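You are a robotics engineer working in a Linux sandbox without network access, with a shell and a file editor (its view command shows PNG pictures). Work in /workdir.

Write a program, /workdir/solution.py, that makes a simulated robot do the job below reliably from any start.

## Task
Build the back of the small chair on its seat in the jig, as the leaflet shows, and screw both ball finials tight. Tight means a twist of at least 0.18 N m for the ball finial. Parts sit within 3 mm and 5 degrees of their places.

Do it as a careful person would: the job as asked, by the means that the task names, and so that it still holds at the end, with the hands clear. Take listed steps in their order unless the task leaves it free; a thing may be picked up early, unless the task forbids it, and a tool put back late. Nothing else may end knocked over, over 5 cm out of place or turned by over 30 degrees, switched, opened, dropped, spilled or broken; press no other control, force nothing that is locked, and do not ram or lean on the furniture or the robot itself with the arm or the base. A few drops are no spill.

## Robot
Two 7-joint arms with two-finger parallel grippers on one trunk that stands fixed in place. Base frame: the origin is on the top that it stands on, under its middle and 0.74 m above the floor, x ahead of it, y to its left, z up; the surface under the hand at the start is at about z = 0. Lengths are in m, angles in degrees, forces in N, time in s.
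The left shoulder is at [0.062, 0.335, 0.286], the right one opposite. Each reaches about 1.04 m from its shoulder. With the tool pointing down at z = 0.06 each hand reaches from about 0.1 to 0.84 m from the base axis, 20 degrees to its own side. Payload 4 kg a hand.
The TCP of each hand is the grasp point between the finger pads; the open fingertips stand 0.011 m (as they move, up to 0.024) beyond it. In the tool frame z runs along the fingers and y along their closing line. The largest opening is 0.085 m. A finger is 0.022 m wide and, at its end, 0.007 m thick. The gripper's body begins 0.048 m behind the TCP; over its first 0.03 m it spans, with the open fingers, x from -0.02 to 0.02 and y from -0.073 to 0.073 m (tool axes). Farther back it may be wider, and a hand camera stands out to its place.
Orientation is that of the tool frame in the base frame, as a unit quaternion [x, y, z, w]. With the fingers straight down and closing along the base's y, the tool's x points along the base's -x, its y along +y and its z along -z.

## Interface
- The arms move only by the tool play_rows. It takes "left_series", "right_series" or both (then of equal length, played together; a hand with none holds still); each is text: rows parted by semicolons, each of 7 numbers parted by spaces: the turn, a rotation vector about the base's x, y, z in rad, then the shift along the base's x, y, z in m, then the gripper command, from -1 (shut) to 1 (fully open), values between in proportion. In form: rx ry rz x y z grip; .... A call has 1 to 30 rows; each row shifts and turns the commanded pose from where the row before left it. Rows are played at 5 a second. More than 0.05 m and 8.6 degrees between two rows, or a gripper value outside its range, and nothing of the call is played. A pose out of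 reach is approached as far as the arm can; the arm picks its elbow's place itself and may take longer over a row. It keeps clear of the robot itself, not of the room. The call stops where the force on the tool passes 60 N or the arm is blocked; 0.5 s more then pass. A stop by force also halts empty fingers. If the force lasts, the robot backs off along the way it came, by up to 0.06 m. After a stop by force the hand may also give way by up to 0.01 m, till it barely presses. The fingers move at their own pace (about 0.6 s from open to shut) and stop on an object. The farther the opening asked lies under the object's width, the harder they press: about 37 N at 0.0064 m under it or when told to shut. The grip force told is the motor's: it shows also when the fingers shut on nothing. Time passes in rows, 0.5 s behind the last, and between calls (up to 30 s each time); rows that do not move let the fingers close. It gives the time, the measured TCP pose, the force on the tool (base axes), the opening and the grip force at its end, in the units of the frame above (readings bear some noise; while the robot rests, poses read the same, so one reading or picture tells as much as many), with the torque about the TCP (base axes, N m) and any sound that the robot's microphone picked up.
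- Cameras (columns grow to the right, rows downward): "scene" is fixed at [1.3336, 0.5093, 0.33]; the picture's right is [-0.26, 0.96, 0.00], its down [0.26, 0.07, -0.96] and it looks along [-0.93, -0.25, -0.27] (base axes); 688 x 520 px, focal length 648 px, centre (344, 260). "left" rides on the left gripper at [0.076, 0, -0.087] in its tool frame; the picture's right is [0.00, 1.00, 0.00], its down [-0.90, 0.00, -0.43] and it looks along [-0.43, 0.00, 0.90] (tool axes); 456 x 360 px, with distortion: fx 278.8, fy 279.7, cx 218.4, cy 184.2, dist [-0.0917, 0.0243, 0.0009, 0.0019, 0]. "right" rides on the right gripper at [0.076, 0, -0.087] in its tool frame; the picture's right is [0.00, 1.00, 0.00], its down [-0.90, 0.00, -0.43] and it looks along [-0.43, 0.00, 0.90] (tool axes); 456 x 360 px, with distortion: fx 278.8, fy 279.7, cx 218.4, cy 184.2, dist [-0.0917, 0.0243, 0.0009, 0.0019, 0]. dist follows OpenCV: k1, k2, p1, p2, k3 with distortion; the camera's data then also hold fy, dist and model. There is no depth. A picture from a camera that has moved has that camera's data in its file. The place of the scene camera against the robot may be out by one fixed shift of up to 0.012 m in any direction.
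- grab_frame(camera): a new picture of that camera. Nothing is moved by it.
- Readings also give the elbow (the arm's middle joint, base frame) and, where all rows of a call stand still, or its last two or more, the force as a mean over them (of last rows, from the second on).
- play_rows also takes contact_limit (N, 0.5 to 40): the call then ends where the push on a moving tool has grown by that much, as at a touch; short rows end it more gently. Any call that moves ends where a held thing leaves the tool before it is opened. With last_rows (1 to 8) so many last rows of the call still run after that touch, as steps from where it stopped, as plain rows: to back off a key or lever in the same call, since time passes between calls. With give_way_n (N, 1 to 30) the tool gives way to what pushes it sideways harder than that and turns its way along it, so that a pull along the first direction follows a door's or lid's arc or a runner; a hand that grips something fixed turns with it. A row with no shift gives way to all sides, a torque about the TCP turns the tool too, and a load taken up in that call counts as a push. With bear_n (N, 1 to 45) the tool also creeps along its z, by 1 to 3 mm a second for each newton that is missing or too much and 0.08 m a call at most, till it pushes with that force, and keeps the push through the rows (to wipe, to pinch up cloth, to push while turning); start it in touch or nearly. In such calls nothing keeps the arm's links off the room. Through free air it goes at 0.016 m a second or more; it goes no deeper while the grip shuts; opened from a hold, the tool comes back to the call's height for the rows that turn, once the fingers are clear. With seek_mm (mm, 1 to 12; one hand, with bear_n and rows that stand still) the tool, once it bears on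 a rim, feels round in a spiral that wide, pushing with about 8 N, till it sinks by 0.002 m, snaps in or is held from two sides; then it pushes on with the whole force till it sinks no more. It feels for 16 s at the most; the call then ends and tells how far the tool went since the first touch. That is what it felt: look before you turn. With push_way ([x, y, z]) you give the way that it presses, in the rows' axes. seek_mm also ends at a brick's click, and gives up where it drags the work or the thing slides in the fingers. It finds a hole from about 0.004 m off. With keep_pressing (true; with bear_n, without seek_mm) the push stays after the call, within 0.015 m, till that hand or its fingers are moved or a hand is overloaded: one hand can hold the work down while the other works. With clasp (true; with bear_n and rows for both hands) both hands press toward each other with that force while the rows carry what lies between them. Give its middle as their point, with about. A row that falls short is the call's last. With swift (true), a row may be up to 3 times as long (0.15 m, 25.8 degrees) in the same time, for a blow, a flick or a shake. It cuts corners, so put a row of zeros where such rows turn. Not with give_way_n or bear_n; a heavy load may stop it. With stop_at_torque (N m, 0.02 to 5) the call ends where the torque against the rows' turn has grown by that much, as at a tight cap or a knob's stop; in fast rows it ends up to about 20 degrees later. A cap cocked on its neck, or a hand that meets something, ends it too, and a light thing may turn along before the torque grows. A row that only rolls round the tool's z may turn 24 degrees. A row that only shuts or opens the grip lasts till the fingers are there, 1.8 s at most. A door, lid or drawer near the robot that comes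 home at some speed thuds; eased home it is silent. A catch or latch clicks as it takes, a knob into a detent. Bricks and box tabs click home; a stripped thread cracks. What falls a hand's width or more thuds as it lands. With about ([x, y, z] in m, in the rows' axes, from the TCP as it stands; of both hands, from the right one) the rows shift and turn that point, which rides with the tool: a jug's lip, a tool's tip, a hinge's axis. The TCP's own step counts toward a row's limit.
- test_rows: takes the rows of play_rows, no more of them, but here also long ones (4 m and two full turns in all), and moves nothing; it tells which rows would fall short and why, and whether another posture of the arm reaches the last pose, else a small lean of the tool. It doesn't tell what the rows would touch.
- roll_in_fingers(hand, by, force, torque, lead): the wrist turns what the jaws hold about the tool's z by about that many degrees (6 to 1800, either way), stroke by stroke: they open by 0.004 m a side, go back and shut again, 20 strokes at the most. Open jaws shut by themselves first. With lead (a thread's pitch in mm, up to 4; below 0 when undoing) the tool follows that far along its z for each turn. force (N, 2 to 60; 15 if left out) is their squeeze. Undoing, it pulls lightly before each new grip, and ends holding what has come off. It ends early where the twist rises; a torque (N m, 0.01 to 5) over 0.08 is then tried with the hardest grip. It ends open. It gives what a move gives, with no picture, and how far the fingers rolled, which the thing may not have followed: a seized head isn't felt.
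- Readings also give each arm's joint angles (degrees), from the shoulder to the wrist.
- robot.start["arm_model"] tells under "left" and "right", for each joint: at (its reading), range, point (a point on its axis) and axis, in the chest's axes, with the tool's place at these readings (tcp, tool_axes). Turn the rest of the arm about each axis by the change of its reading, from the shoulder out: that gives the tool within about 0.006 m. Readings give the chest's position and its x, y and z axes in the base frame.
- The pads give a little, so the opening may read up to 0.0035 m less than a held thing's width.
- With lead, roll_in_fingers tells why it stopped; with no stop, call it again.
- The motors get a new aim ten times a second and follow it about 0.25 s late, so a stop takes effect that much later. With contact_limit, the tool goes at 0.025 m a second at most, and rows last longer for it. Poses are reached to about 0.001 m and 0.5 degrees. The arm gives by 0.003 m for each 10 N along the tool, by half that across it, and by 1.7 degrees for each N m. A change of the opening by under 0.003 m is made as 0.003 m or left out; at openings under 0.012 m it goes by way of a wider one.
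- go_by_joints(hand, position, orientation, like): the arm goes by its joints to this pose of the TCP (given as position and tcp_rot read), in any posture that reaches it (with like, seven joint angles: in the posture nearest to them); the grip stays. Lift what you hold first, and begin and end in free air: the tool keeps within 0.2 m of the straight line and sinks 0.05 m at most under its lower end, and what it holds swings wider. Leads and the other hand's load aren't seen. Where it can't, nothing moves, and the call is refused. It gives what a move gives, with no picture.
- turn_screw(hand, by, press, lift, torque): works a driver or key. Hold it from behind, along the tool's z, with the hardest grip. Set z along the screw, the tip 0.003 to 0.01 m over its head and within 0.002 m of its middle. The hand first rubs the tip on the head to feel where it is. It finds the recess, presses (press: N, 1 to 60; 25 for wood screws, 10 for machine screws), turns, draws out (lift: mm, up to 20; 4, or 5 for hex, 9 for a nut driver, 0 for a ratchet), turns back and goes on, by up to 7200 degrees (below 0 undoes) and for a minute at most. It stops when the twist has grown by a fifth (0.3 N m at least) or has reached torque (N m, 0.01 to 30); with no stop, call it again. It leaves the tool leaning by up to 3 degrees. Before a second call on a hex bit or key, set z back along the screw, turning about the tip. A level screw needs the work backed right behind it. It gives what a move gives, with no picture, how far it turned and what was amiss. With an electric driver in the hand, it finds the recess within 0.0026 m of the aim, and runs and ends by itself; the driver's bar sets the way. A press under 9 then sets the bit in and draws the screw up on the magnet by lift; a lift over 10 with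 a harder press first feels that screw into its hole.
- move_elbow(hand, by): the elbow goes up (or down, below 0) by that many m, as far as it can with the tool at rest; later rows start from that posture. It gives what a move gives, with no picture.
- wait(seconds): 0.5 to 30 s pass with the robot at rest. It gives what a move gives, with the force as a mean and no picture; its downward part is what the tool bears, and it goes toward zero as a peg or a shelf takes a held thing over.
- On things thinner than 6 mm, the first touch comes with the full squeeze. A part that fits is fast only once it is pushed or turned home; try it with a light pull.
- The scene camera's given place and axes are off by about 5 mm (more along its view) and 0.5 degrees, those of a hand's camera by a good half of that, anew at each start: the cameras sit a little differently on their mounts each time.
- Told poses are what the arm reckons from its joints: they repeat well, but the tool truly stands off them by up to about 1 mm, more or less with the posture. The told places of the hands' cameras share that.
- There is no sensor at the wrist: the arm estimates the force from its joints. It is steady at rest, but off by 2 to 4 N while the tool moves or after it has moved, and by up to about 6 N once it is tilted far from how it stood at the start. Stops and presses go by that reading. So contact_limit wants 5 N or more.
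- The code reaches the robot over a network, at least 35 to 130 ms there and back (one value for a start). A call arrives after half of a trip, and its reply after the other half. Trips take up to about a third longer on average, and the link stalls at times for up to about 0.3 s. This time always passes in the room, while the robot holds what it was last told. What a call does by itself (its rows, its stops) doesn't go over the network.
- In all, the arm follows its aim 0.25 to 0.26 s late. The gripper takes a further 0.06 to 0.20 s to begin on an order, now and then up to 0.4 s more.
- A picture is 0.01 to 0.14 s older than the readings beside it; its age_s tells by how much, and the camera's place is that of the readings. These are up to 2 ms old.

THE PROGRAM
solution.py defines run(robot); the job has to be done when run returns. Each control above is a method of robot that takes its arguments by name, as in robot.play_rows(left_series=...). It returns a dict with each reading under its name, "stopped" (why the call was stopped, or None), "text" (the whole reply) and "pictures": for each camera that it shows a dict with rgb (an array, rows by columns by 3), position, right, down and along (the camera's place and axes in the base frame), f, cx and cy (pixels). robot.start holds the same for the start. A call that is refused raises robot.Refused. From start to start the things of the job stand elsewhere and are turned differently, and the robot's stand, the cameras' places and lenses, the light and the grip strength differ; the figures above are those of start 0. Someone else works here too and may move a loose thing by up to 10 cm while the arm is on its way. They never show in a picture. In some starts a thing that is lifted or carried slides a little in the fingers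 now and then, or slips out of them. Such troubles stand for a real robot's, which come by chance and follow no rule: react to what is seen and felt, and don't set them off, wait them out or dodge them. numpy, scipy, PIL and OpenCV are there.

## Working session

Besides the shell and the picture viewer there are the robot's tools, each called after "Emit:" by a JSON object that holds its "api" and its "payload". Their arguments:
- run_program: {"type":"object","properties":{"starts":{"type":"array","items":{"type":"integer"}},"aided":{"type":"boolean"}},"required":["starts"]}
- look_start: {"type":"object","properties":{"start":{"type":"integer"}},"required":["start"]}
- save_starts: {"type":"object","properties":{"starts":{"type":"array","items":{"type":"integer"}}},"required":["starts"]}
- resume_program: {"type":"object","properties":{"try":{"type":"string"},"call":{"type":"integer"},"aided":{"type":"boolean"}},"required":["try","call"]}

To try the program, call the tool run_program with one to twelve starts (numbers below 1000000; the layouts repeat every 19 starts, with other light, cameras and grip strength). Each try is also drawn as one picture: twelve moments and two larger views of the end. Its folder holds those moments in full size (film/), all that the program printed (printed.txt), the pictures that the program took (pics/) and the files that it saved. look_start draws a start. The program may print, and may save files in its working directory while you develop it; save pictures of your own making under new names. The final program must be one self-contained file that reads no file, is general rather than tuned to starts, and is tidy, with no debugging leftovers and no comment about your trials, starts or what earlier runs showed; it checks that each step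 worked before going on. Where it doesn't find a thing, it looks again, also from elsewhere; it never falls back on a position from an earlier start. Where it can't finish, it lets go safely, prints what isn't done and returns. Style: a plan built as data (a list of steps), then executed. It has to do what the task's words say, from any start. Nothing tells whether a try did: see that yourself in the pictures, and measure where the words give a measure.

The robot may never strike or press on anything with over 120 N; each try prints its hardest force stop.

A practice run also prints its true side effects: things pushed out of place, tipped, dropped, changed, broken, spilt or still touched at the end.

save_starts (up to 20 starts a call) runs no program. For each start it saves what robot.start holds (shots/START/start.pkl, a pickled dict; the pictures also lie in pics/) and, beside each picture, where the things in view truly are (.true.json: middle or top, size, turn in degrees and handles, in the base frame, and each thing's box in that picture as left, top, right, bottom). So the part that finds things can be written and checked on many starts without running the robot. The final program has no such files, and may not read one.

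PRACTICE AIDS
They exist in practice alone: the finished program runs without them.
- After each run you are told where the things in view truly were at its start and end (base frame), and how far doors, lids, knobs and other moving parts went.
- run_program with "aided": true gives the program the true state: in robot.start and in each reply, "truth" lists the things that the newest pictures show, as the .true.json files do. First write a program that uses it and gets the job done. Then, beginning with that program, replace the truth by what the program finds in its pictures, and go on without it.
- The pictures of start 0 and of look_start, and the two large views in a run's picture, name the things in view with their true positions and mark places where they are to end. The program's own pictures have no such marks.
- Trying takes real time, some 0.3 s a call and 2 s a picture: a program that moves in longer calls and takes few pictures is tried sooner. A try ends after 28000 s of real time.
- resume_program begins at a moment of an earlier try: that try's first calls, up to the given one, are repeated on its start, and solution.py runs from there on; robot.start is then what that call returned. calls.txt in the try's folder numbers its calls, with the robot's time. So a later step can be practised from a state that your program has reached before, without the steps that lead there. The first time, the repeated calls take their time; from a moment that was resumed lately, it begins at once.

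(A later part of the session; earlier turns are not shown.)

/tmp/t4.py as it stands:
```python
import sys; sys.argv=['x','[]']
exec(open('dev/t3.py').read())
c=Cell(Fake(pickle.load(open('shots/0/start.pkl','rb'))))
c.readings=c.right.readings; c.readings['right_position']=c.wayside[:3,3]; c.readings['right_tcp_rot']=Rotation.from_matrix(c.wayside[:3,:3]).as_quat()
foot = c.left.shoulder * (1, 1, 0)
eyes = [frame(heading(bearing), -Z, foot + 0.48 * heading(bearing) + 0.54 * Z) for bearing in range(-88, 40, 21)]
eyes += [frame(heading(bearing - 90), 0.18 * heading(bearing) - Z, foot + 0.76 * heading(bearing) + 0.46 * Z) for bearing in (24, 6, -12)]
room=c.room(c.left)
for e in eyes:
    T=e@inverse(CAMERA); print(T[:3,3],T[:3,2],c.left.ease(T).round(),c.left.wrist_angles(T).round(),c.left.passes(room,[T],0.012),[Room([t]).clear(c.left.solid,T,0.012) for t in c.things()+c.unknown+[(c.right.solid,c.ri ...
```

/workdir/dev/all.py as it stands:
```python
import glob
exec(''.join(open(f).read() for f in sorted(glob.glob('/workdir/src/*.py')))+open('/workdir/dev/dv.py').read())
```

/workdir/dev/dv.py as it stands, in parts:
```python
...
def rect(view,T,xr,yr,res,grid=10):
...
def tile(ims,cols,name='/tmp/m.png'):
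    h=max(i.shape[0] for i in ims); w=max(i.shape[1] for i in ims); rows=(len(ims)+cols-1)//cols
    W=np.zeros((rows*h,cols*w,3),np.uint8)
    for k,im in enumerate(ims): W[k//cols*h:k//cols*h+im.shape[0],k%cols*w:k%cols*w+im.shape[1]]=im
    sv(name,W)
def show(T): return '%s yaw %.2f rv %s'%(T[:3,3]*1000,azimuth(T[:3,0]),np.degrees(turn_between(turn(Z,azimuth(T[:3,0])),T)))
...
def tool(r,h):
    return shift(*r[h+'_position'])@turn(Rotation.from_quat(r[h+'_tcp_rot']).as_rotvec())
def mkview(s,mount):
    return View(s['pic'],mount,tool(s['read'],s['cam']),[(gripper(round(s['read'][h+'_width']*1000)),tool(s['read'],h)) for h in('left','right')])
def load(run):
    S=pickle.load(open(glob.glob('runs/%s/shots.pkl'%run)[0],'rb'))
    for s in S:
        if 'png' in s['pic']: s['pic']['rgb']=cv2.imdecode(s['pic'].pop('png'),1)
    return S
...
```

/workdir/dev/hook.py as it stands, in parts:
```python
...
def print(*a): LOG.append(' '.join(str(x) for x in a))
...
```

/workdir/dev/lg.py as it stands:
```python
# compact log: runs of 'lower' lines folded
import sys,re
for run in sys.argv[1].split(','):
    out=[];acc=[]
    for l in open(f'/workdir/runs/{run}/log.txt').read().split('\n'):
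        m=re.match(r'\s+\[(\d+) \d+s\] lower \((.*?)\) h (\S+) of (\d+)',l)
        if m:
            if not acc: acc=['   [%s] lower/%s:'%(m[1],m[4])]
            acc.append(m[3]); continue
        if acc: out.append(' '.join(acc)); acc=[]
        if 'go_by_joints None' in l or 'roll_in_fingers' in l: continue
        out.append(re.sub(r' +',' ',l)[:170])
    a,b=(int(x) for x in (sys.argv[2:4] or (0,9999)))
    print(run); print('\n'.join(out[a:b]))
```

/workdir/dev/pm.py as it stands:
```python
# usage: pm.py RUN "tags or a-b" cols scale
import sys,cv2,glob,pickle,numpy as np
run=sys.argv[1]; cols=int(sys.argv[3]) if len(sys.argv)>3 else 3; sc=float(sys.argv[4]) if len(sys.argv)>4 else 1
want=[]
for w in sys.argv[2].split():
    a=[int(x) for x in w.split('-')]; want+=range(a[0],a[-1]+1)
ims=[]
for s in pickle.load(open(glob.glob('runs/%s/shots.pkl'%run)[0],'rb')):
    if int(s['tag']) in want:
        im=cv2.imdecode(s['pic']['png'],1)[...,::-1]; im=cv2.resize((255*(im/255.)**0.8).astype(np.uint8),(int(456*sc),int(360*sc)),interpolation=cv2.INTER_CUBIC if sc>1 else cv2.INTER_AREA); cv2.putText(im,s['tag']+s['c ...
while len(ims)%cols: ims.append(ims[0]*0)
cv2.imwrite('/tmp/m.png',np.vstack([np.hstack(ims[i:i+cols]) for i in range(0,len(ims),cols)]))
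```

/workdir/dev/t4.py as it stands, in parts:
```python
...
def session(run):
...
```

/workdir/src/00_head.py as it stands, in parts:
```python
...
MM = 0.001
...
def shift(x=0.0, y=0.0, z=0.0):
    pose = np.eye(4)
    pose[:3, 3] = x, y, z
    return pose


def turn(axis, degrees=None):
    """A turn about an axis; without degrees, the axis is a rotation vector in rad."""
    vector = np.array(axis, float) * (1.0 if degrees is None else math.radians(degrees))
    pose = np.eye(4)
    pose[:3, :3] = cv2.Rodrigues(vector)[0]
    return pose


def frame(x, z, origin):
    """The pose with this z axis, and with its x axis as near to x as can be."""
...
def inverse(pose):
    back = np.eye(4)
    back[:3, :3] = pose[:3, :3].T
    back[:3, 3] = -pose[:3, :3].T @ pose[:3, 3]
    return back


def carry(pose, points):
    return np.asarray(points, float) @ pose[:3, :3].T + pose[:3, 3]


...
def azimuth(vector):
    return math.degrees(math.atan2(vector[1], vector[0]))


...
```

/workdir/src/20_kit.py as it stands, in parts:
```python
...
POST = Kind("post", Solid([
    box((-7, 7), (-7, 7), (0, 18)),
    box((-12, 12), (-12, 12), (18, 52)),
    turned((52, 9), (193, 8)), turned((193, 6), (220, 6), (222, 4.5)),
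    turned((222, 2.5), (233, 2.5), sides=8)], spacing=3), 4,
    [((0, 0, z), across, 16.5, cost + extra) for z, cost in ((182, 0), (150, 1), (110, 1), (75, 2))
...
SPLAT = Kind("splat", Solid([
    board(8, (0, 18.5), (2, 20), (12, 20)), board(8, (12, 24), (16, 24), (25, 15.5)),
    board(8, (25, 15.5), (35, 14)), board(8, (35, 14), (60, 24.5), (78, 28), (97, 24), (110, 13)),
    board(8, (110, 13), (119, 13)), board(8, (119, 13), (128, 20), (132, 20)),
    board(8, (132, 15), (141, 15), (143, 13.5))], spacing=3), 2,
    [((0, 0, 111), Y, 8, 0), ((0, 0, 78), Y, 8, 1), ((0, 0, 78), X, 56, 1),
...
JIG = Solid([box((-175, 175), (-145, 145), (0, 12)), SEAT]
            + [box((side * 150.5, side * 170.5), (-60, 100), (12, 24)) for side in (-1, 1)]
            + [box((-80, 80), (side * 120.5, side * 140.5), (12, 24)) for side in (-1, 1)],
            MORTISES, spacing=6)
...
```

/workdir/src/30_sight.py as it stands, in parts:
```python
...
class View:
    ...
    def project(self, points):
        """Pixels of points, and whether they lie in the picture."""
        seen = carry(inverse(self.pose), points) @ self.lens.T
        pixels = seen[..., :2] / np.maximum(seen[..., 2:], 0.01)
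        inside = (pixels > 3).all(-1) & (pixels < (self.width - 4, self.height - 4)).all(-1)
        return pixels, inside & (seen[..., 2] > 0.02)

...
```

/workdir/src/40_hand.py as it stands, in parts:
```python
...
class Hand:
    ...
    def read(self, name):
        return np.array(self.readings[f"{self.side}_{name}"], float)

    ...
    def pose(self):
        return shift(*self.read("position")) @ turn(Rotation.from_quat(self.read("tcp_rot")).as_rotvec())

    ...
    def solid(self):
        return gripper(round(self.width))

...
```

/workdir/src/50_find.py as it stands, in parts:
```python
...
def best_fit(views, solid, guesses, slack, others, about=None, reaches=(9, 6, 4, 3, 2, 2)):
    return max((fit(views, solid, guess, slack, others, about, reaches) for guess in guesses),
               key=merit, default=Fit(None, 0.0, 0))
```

```bash
cd /workdir && python3 - <<'E'
import pickle,glob,numpy as np
from scipy.spatial.transform import Rotation as R
for f in sorted(glob.glob('runs/0*/shots.pkl')):
  try: S=pickle.load(open(f,'rb'))
  except Exception as e: continue
  out=[]
  for s in S:
    r=s['read']
    if not s.get('truth') or not 0.011<r['left_width']<0.019 or r['left_grip_force']<5: continue
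    P=[t for t in s['truth'] if 'post' in t['name'] and np.linalg.norm((np.array(t['centre'])-r['left_position'])[:2])<0.02 and t['tilt']<5]
    if not P: continue
    y=R.from_quat(r['left_tcp_rot']).as_matrix()[:,1]
    o='%.0f(w%.1f)'%((P[0]['yaw']-np.degrees(np.arctan2(y[1],y[0]))+45)%90-45,r['left_width']*1000)
    if not out or out[-1][1]!=o or int(s['tag'])-out[-1][0]>2: out.append((int(s['tag']),o))
  if out: print(f.split('/')[1],'F%.0f'%max(s['read']['left_grip_force'] for s in S),*[o for _,o in out])
E
```

```text
Traceback (most recent call last):
  File "<stdin>", line 14, in <module>
ValueError: invalid literal for int() with base 10: 'over post'
```

```bash
cd /workdir && python3 - <<'E'
import pickle,glob,numpy as np
from scipy.spatial.transform import Rotation as R
for f in sorted(glob.glob('runs/0*/shots.pkl')):
  try: S=pickle.load(open(f,'rb'))
  except Exception as e: continue
  out=[]
  for i,s in enumerate(S):
    r=s['read']
    if not s.get('truth') or not 0.011<r['left_width']<0.019 or r['left_grip_force']<5: continue
    P=[t for t in s['truth'] if 'post' in t['name'] and np.linalg.norm((np.array(t['centre'])-r['left_position'])[:2])<0.02 and t['tilt']<5]
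    if not P: continue
    y=R.from_quat(r['left_tcp_rot']).as_matrix()[:,1]
    o='%.0f(w%.1f)'%((P[0]['yaw']-np.degrees(np.arctan2(y[1],y[0]))+45)%90-45,r['left_width']*1000)
    if not out or out[-1][1]!=o or i-out[-1][0]>1: out.append((i,o))
  if out: print(f.split('/')[1],'F%.0f'%max(s['read']['left_grip_force'] for s in S),*[o for _,o in out])
E
```

```text
007_start0 F37 -0(w16.4)
022_start0 F37 -0(w16.4) -0(w16.4) -0(w16.4) -0(w16.4)
023_start2 F30 0(w16.5) -0(w16.5) -0(w16.5) 1(w16.5) -0(w16.5) -0(w16.5)
023_start3 F23 7(w16.1) 7(w16.1) 7(w16.1) 2(w16.3) 2(w16.3) 1(w16.3) 5(w16.3) 5(w16.3) 5(w16.3) 2(w16.3)
023_start5 F22 0(w16.4) 0(w16.4) -0(w16.4) 0(w16.4)
023_start8 F23 0(w16.3) 0(w16.3) 0(w16.3) -0(w16.3) -0(w16.3) -1(w16.3) -1(w16.3) -0(w16.3) -0(w16.3) 0(w16.3)
024_start2 F30 0(w16.5) 0(w16.5) 0(w16.5) 0(w16.5) 0(w16.5) 0(w16.5) 0(w16.5) 0(w16.5) 0(w16.5) 0(w16.5) 0(w16.5) 0(w16.5) 0(w16.5) 5(w16.5) 5(w16.5) 5(w16.5) 5(w16.5) 12(w15.8) 12(w15.8) 12(w15.8) 12(w15.8) 6(w16.5) 6(w16.5) 7(w16.5) 7(w16.5) 10(w15.8)
025_start5 F22 -0(w16.4) -0(w16.4)
027_start2 F30 -0(w16.5) 0(w16.5)
027_start3 F23 0(w16.3) -2(w12.0)
027_start5 F22 0(w16.4) -9(w16.4) -0(w16.4) -7(w16.0) -4(w16.0)
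027_start8 F22 0(w16.3) -0(w16.3)
028_start0 F37 -0(w16.4) -0(w16.4)
028_start2 F30 -0(w16.5) -0(w16.5)
028_start5 F22 3(w16.4) 4(w16.4) -4(w16.4) -7(w16.0) 0(w16.0) -0(w16.4)
028_start8 F22 8(w16.0) 9(w16.0) -4(w16.0) -9(w16.0) 1(w16.3) 0(w16.3) 0(w12.0)
```

```bash
cd /workdir && cat > /tmp/b.py <<'E'
import sys; sys.argv=['x']
exec(open('dev/t4.py').read())
ims=[]
for run in ('027_start2','027_start3','027_start5','027_start8','028_start0','028_start2','028_start5','028_start8'):
    S,L,M,jig=session(run); by={int(s['tag']):s for s in S}
    for l in L:
        m=re.match(r'\s+\[(\d+) \d+s\] (watch)',l)
        if not m: continue
        a,b=by[int(m[1])-1],by[int(m[1])]
        tl=tool(a['read'],'left')
        P=[t for s in (a,b) for t in s['truth'] if 'post' in t['name'] and np.linalg.norm((np.array(t['centre'])-tl[:3,3])[:2])<0.02 and t['centre'][2]>0.15]
        if not P: continue
        t=P[0]; V=[mkview(s,M[s['cam']]) for s in(a,b)]
        true=shift(*t['centre'])@turn(Z,t['yaw'])@shift(*-POST.solid.middle)
        yaw0=45+90*round((t['yaw']-45)/90)
        start=shift(*t['centre'])@turn(Z,yaw0)@shift(*-POST.solid.middle)
        about=frame(np.cross(tl[:3,1],Z),Z,carry(tl,(0,0,0.012)))
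        res=[]
        for views in (V,V[:1],V[1:]):
            f=best_fit(views,POST.solid,[start@turn(Z,d) for d in (-12,0,12)],(4,1,4,0.5,3,8),[(JIG,jig)],about,(6,4,3,2,2))
            res.append('%5.1f q%.2f'%((azimuth(f.pose[:3,0])-t['yaw']+45)%90-45,f.quality))
        print(run,m[1],'true %3.0f tilt %d tool %2.0f'%(t['yaw']-yaw0,t['tilt'],np.degrees(np.arccos(-tl[2,2]))),*res)
        if run=='028_start8' and len(ims)<6:
            for v in V:
                p=v.project(carry(true,(0,0,0.03)))[0].astype(int)
                ims.append(cv2.resize(cv2.getRectSubPix(v.rgb,(70,70),(float(p[0]),float(p[1]))),(280,280),interpolation=cv2.INTER_CUBIC)[...,::-1])
cv2.imwrite('/tmp/m.png',np.hstack(ims))
E
python3 /tmp/b.py
```

```text
027_start2 72 true   0 tilt 0 tool  0   0.2 q0.70   1.1 q0.87 -15.3 q0.68
027_start2 97 true   0 tilt 0 tool  0   0.2 q0.78  -0.8 q0.88  -1.5 q0.79
027_start3 71 true   0 tilt 0 tool  0  -0.1 q0.70  -0.3 q0.89 -16.1 q0.72
027_start3 91 true  -2 tilt 1 tool  0   1.7 q0.80  -0.9 q0.90   1.0 q0.79
027_start5 72 true   0 tilt 0 tool  0   2.8 q0.67   0.1 q0.80 -15.4 q0.73
027_start5 162 true  -9 tilt 3 tool  0   0.7 q0.68   0.7 q0.84 -10.2 q0.79
027_start5 494 true   0 tilt 0 tool  0  -1.1 q0.68  -0.3 q0.71  -9.4 q0.73
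027_start5 546 true  -7 tilt 0 tool  0   1.0 q0.77  -1.7 q0.83   0.6 q0.76
027_start5 603 true  -4 tilt 0 tool  0   1.2 q0.72   0.1 q0.82   0.7 q0.73
027_start8 74 true   0 tilt 0 tool  0   3.1 q0.67   0.1 q0.89 -16.3 q0.71
027_start8 112 true   0 tilt 0 tool  0   0.2 q0.68  -0.4 q0.87   0.7 q0.80
028_start0 74 true   0 tilt 0 tool  0  -0.5 q0.75   0.9 q0.90 -13.0 q0.75
028_start0 99 true   0 tilt 0 tool  0  -1.5 q0.82  -0.4 q0.89  -1.9 q0.87
028_start2 73 true   0 tilt 0 tool  0  -2.0 q0.72  -0.7 q0.84 -17.3 q0.74
028_start2 100 true   0 tilt 0 tool  0   0.6 q0.74   0.9 q0.85   0.9 q0.72
028_start5 117 true   3 tilt 0 tool  0 -16.3 q0.68  -1.8 q0.84 -19.9 q0.78
028_start5 185 true   4 tilt 2 tool  0  -7.5 q0.71  -0.3 q0.82 -21.5 q0.81
028_start5 300 true  -4 tilt 1 tool  0  -0.7 q0.70  -0.5 q0.77  -9.2 q0.76
028_start5 392 true  -7 tilt 2 tool  1  -1.1 q0.68   0.7 q0.78 -10.6 q0.81
028_start5 592 true   0 tilt 1 tool 45   1.0 q0.72   4.7 q0.80 -15.0 q0.70
028_start5 631 true   0 tilt 0 tool  0  -0.1 q0.79   0.0 q0.87  -0.6 q0.78
028_start8 75 true   8 tilt 0 tool  0  -1.0 q0.67   0.5 q0.76 -23.8 q0.71
028_start8 163 true   9 tilt 2 tool  0  -2.6 q0.65  -1.1 q0.75 -23.8 q0.73
028_start8 447 true  -4 tilt 1 tool 45  -2.3 q0.67  -5.6 q0.78  39.2 q0.64
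028_start8 524 true  -9 tilt 2 tool 45 -11.4 q0.62  -3.3 q0.75 -12.1 q0.63
028_start8 648 true   1 tilt 0 tool 45 -15.7 q0.67  -5.9 q0.71 -16.5 q0.77
028_start8 675 true   0 tilt 0 tool  0   0.7 q0.69  -0.7 q0.88   0.1 q0.79
```

View /tmp/m.png

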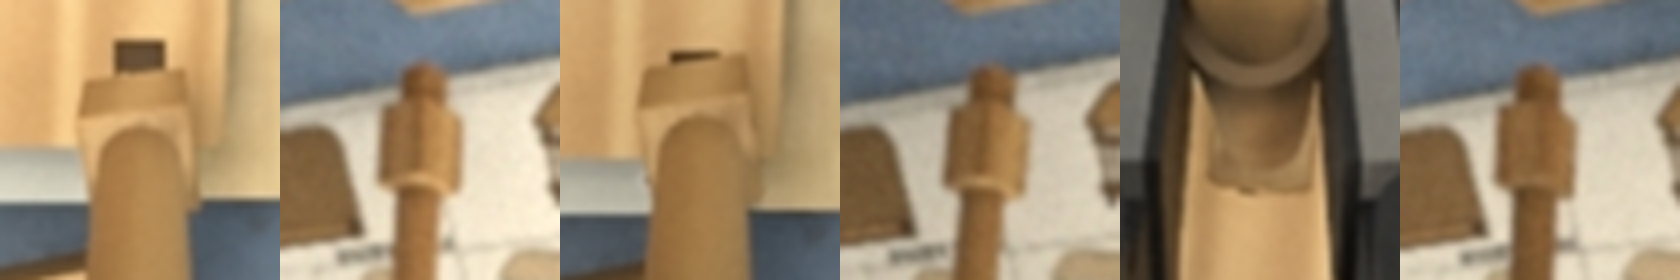

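```bash
cd /workdir && python3 dev/lg.py 028_start2 | grep -E "lower/" | tr -d '\n'; echo; python3 dev/lg.py 028_start0 9 60 | cut -c1-150;  python3 dev/lg.py 028_start0 | grep -E "lower/" | tr -d '\n'
```

```text
   [77] lower/18: 18.0 -0.3   [107] lower/18: 12.5 0.2   [151] lower/181: 0.7   [176] lower/12: 12.2 -0.0   [205] lower/12: 12.4 0.1   [231] lower/12: 11.8 -0.1   [264] lower/12: 13.9 0.1   [293] lower/12: 11.8 0.1   [338] lower/40: 0.0   [376] lower/4: 4.1 -0.1   [436] lower/4: 4.1 -0.4
028_start0
 [74 133s] watch q0.73 n325 seen [ 0.1 0.1 -0.6] 1.0 err[-0.3 -0.3 -0.2] tilt0/0
   [78] lower/18: 18.1 -0.2
 [87 156s] inspect q0.82 n341 off [ 0.4 -2.7 0.2] err[-1.2 -1.5 -3.2] tilt0/0
done: first post
 [95 173s] picked post tilt 0 cost 0.0 open 38 width 16.4
 [99 178s] watch q0.82 n303 seen [ 0.4 0.4 -0.7] 0.1 err[-0.1 -0.7 0.1] tilt0/0
   [105] lower/18: 18.0 -0.1
 [116 206s] inspect q0.83 n341 off [ 0.4 -0.9 0.1] err[-0.5 -0.8 -1.4] tilt0/0
done: second post
 [130 233s] confirm lower rail True q0.86 n798 err[ 0.2 -1.1 0. ] tilt0/0
 [137] STOP stopped in row 3 (left hand): the held thing left the tool; the commanded pose is now the measured one
 [137 245s] follow failed 3 goal [0.61 0.27 0.05] [ 0. 0. -1.] miss [0.1 0.2 0.2] 0.3 q [ 31. 58. 48. 84. -47. 59. -108.] [ 31. 57. 48. 83. -46. 61. -
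lower rail: the lower rail slipped out of the fingers
 [138] STOP stopped in row 1 (left hand): the held thing left the tool; the commanded pose is now the measured one
 [138 246s] follow failed 3 goal [0.61 0.27 0.09] [ 0. 0. -1.] miss [ -0. 0.2 -29.7] 0.4 q [ 31. 57. 48. 83. -46. 61. -109.] [ 32. 56. 49. 83. -45. 62
lower rail: the left hand did not arrive: stopped in row 1 (left hand): the held thing left the tool; the commanded pose is now the measured one
 [155 278s] search lower rail [('0.87', 1064), ('0.87', 1064)]
 [165 296s] confirm lower rail True q0.80 n794 err[-0.4 -1.5 0. ] tilt0/0
lower rail: the lower rail is no longer where it was
 [182 325s] confirm lower rail False q0.42 n312 err[ 19.6 -74.5 0. ] tilt0/0
 [196 351s] search lower rail [('0.89', 1024)]
 [206 368s] confirm lower rail True q0.87 n798 err[ 0.2 -1.3 0. ] tilt0/0
 [215] STOP stopped in row 3 (left hand): the held thing left the tool; the commanded pose is now the measured one
 [215 386s] follow failed 3 goal [0.59 0.34 0.05] [-0. -0. -1.] miss [ 1.3 -0.7 1.3] 0.2 q [ 15. 50. 28. 89. -29. 48. -110.] [ 15. 49. 28. 88. -28. 50
lower rail: the lower rail slipped out of the fingers
 [230 413s] search lower rail [('0.89', 1032), ('0.89', 1030)]
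 [239 429s] confirm lower rail True q0.82 n798 err[-0.2 -0.9 0. ] tilt0/0
 [251 451s] picked lower rail tilt 0 cost 0.2 open 52 width 30.0
 [258 463s] watch q0.76 n261 seen [ 0.4 0.4 -1.8] 0.6 err[-1. -0.7 0.2] tilt0/0
   [263] lower/181: 0.6
 [268 486s] inspect q0.78 n361 off [ 0.3 -0.8 0.3] err[-0.2 -0.5 -0.4] tilt0/0
done: lower rail
 [276 502s] picked spindle tilt 0 cost 0.0 open 34 width 11.6
 [282 518s] watch q0.71 n256 seen [-0.2 -0.2 -4.5] 1.5 MOVED err[ 0.9 0.2 -4.2] tilt0/0
   [287] lower/12: 7.8 -0.0
 [297 542s] inspect q0.64 n260 off [ 0.3 -0.5 0.3] err[-0.6 -0.4 -1. ] tilt0/0
done: first spindle
 [308 560s] picked spindle tilt 0 cost 0.0 open 34 width 11.6
 [314 576s] watch q0.76 n254 seen [-1.2 -1.2 -1.1] 0.4 err[ 0.2 -0.2 2.6] tilt0/0
   [318] lower/12: 14.3 0.0
 [327 597s] inspect q0.66 n260 off [ 0.3 -0.9 0.1] err[-0.8 -0.1 -1.4] tilt0/0
done: second spindle
 [339 617s] picked spindle tilt 0 cost 0.0 open 34 width 11.6
 [345 633s] watch q0.81 n233 seen [-0.9 -0.9 -0.2] 0.1 err[0.8 0.2 0.1] tilt0/0
   [349] lower/12: 12.1 0.1
 [359 656s] inspect q0.78 n261 off [ 0.5 -0.1 0.1] err[-0.7 -0.4 -0.6] tilt0/0
done: third spindle
 [367 671s] picked spindle tilt 0 cost 0.0 open 34 width 11.6
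 [373 689s] watch q0.75 n204 seen [-1.8 -1.8 -2.8] 0.6 err[0.6 0.1 1.4] tilt0/0
   [380] lower/12: 14.0 0.0
 [392 716s] inspect q0.87 n186 off [0.6 0.2 0.2] err[-1. -0.3 -0.3] tilt0/0
   [78] lower/18: 18.1 -0.2   [105] lower/18: 18.0 -0.1   [263] lower/181: 0.6   [287] lower/12: 7.8 -0.0   [318] lower/12: 14.3 0.0   [349] lower/12: 12.1 0.1   [380] lower/12: 14.0 0.0   [409] lower/12: 15.3 0.0   [451] lower/40: 0.1   [482] lower/0: -0.2   [521] lower/4: 5.3 4.0 -0.2   [585] lower/4: 4.3 4.3 3.8 4.2 3.9 3.9 -0.2
```

```bash
cd /workdir && cat dev/dv.py | head -70; python3 dev/pm.py 028_start5 "848-859 917-928" 3 1
```

```text
# offline helpers: exec'd after the src modules
import pickle, glob, time
np.set_printoptions(precision=2, suppress=True, linewidth=200)
def sv(n,im): cv2.imwrite(n,np.ascontiguousarray(im[...,::-1]))
def overlay(view,solid,pose,others=(),scale=2,im=None,col=(0,255,0)):
    if im is None: im=cv2.resize(view.rgb,None,fx=scale,fy=scale,interpolation=cv2.INTER_CUBIC)
    p,px,n=view.contour(solid,pose,others)
    for a in px: cv2.circle(im,tuple(np.round(((a+0.5)*scale-0.5)*16).astype(int).tolist()),10,col,-1,cv2.LINE_AA,4)
    return im
def rect(view,T,xr,yr,res,grid=10):
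    A,B=np.meshgrid(np.arange(xr[0],xr[1],res),np.arange(yr[1],yr[0],-res))
    px,_=view.project(carry(T,np.stack([A,B,0*A],-1)*MM))
    im=cv2.remap(view.rgb,px.astype(np.float32),None,cv2.INTER_CUBIC)
    im=(255*(im/255.)**0.7).astype(np.uint8)
    if grid:
        for a in np.arange(np.ceil(xr[0]/grid)*grid,xr[1],grid):
            x=int(round((a-xr[0])/res)); im[::6,min(x,im.shape[1]-1)]=(0,255,0); cv2.putText(im,'%d'%a,(x+2,12),0,0.35,(255,255,0),1)
        for b in np.arange(np.ceil(yr[0]/grid)*grid,yr[1],grid):
            y=int(round((yr[1]-b)/res)); im[min(y,im.shape[0]-1),::6]=(0,255,0); cv2.putText(im,'%d'%b,(2,y-2),0,0.35,(255,255,0),1)
    return im
def tile(ims,cols,name='/tmp/m.png'):
    h=max(i.shape[0] for i in ims); w=max(i.shape[1] for i in ims); rows=(len(ims)+cols-1)//cols
    W=np.zeros((rows*h,cols*w,3),np.uint8)
    for k,im in enumerate(ims): W[k//cols*h:k//cols*h+im.shape[0],k%cols*w:k%cols*w+im.shape[1]]=im
    sv(name,W)
def show(T): return '%s yaw %.2f rv %s'%(T[:3,3]*1000,azimuth(T[:3,0]),np.degrees(turn_between(turn(Z,azimuth(T[:3,0])),T)))
SEAT0=shift(0.4313,0.1343,0)@turn(Z,45)
def tool(r,h):
    return shift(*r[h+'_position'])@turn(Rotation.from_quat(r[h+'_tcp_rot']).as_rotvec())
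def mkview(s,mount):
    return View(s['pic'],mount,tool(s['read'],s['cam']),[(gripper(round(s['read'][h+'_width']*1000)),tool(s['read'],h)) for h in('left','right')])
def load(run):
    S=pickle.load(open(glob.glob('runs/%s/shots.pkl'%run)[0],'rb'))
    for s in S:
        if 'png' in s['pic']: s['pic']['rgb']=cv2.imdecode(s['pic'].pop('png'),1)
    return S
def tru(truth,name): return [t for t in truth if name in t['name']]
def seat_true(truth):
    c=np.array(tru(truth,'seat')[0]['centre']); U=heading(45); c0=SEAT0[:3,3]
    return shift(*(c0+U*0.05*round((c-c0)@U/0.05)))@turn(Z,45)
def alltruth(S):
    out={}
    for s in S:
        for t in s['truth'] or []: out[(t['name'],tuple(np.round(t['centre'],2)))]=t
    return list(out.values())
def true_pose(t):
    n=t['name']; c=np.array(t['centre'])
    if 'finial' in n and t['tilt']>60:
        d=heading(t['yaw']-90)*np.sin(np.radians(t['tilt']))+Z*np.cos(np.radians(t['tilt']))
        return frame(np.cross(Z,d),d,c-d*0.019)
    k=kind_of(n); return shift(*c)@turn(Z,t['yaw'])@shift(*-k.solid.middle)
def kind_of(n): return POST if 'post' in n else SPINDLE if 'spindle' in n else SPLAT if 'splat' in n else RAIL if 'lower' in n else CREST if 'crest' in n else FINIAL if 'finial' in n else None
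def err(kind,pose,truth):
    best=None
    for t in truth:
        if kind_of(t['name']) is kind:
            T=true_pose(t); d=carry(pose,kind.solid.middle)-np.array(t['centre'])
            a=np.degrees(np.arccos(np.clip((pose[:3,:3]@kind.axis)@(T[:3,:3]@kind.axis),-1,1)))
            if kind.axis[0]: a=min(a,180-a)
            if best is None or np.linalg.norm(d)<best[0]: best=(np.linalg.norm(d),'%s d%s ax%.1f up%.0f'%(kind.name,(d*1000).round(1),a,np.degrees(np.arccos(np.clip(pose[2,2],-1,1)))))
    return best[1] if best else kind.name+' ?'
```

View /tmp/m.png

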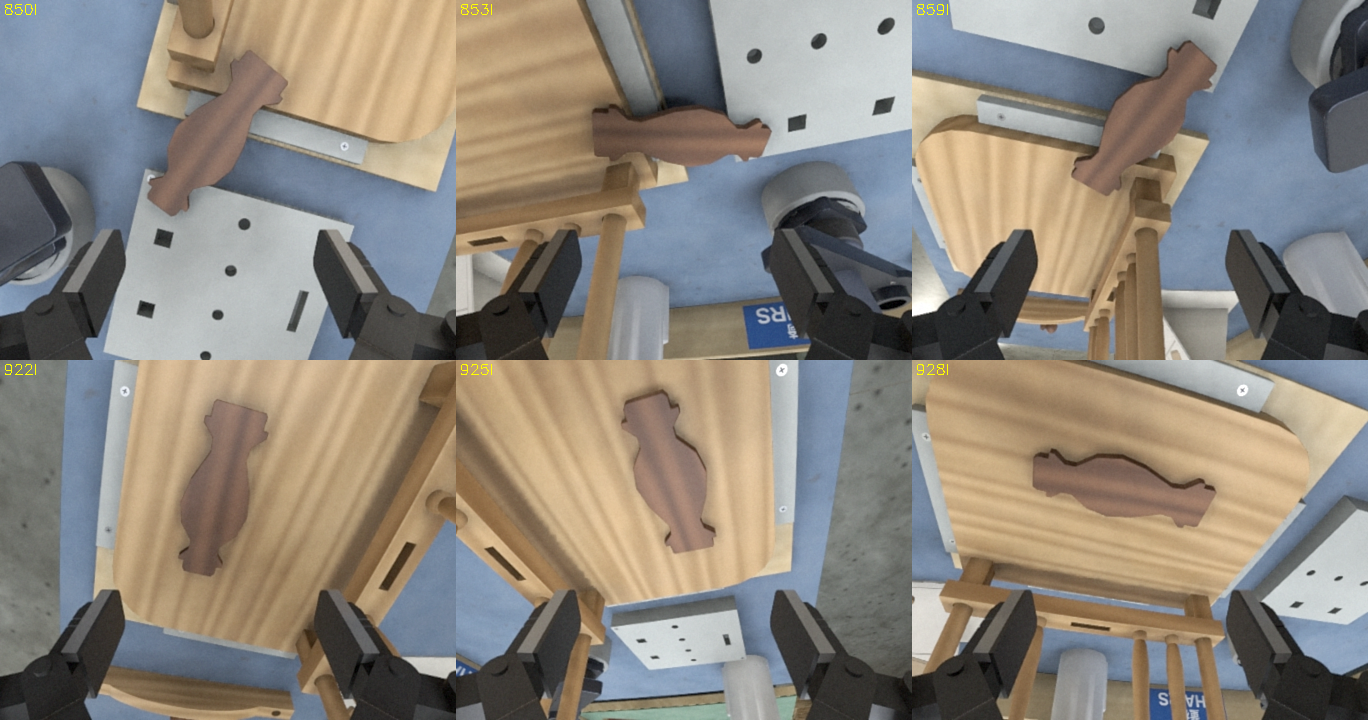

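```bash
cd /workdir && cat > /tmp/c.py <<'E'
import sys; sys.argv=['x']
exec(open('dev/t4.py').read())
S,L,M,jig=session('028_start5'); by={int(s['tag']):s for s in S}
V=[mkview(by[n],M['left']) for n in (922,925,928)]
t=tru(by[922]['truth'],'splat')[0]; print(t)
G=[shift(*t['centre'])@turn(Z,a)@turn(X,90)@shift(*-SPLAT.solid.middle) for a in range(0,360,15)]
f=best_fit(V,SPLAT.solid,G,[5]*3+[8]*3,[(JIG,jig)]); print(f.quality,f.count,show(f.pose))
ims=[]
for v in V[:2]:
    up=np.sign(f.pose[2,1])
    T=f.pose@shift(0,0.004*up,0)@frame(Z,Y,(0,0,0))   # x along splat z
    im=rect(v,T,(-8,150),(-34,34),0.125,0)
    for piece in SPLAT.solid.pieces:
        P=carry(inverse(T)@f.pose,piece)/MM
        px=np.column_stack([(P[:,0]+8)/0.125,(34-P[:,1])/0.125]).round().astype(np.int32)
        cv2.polylines(im,[cv2.convexHull(px)],True,(0,255,0),1)
    ims.append(im)
tile(ims,1)
E
python3 /tmp/c.py
```

```text
{'name': 'vase splat', 'centre': [0.39, 0.035, 0.041], 'size': [0.056, 0.008, 0.143], 'yaw': -45.0, 'tilt': 90, 'foot_top_z': [0.037, 0.045]}
0.7572995947340531 416 [339.55 -15.24  40.58] yaw 135.44 rv [-66.45  60.78  -3.32]
```

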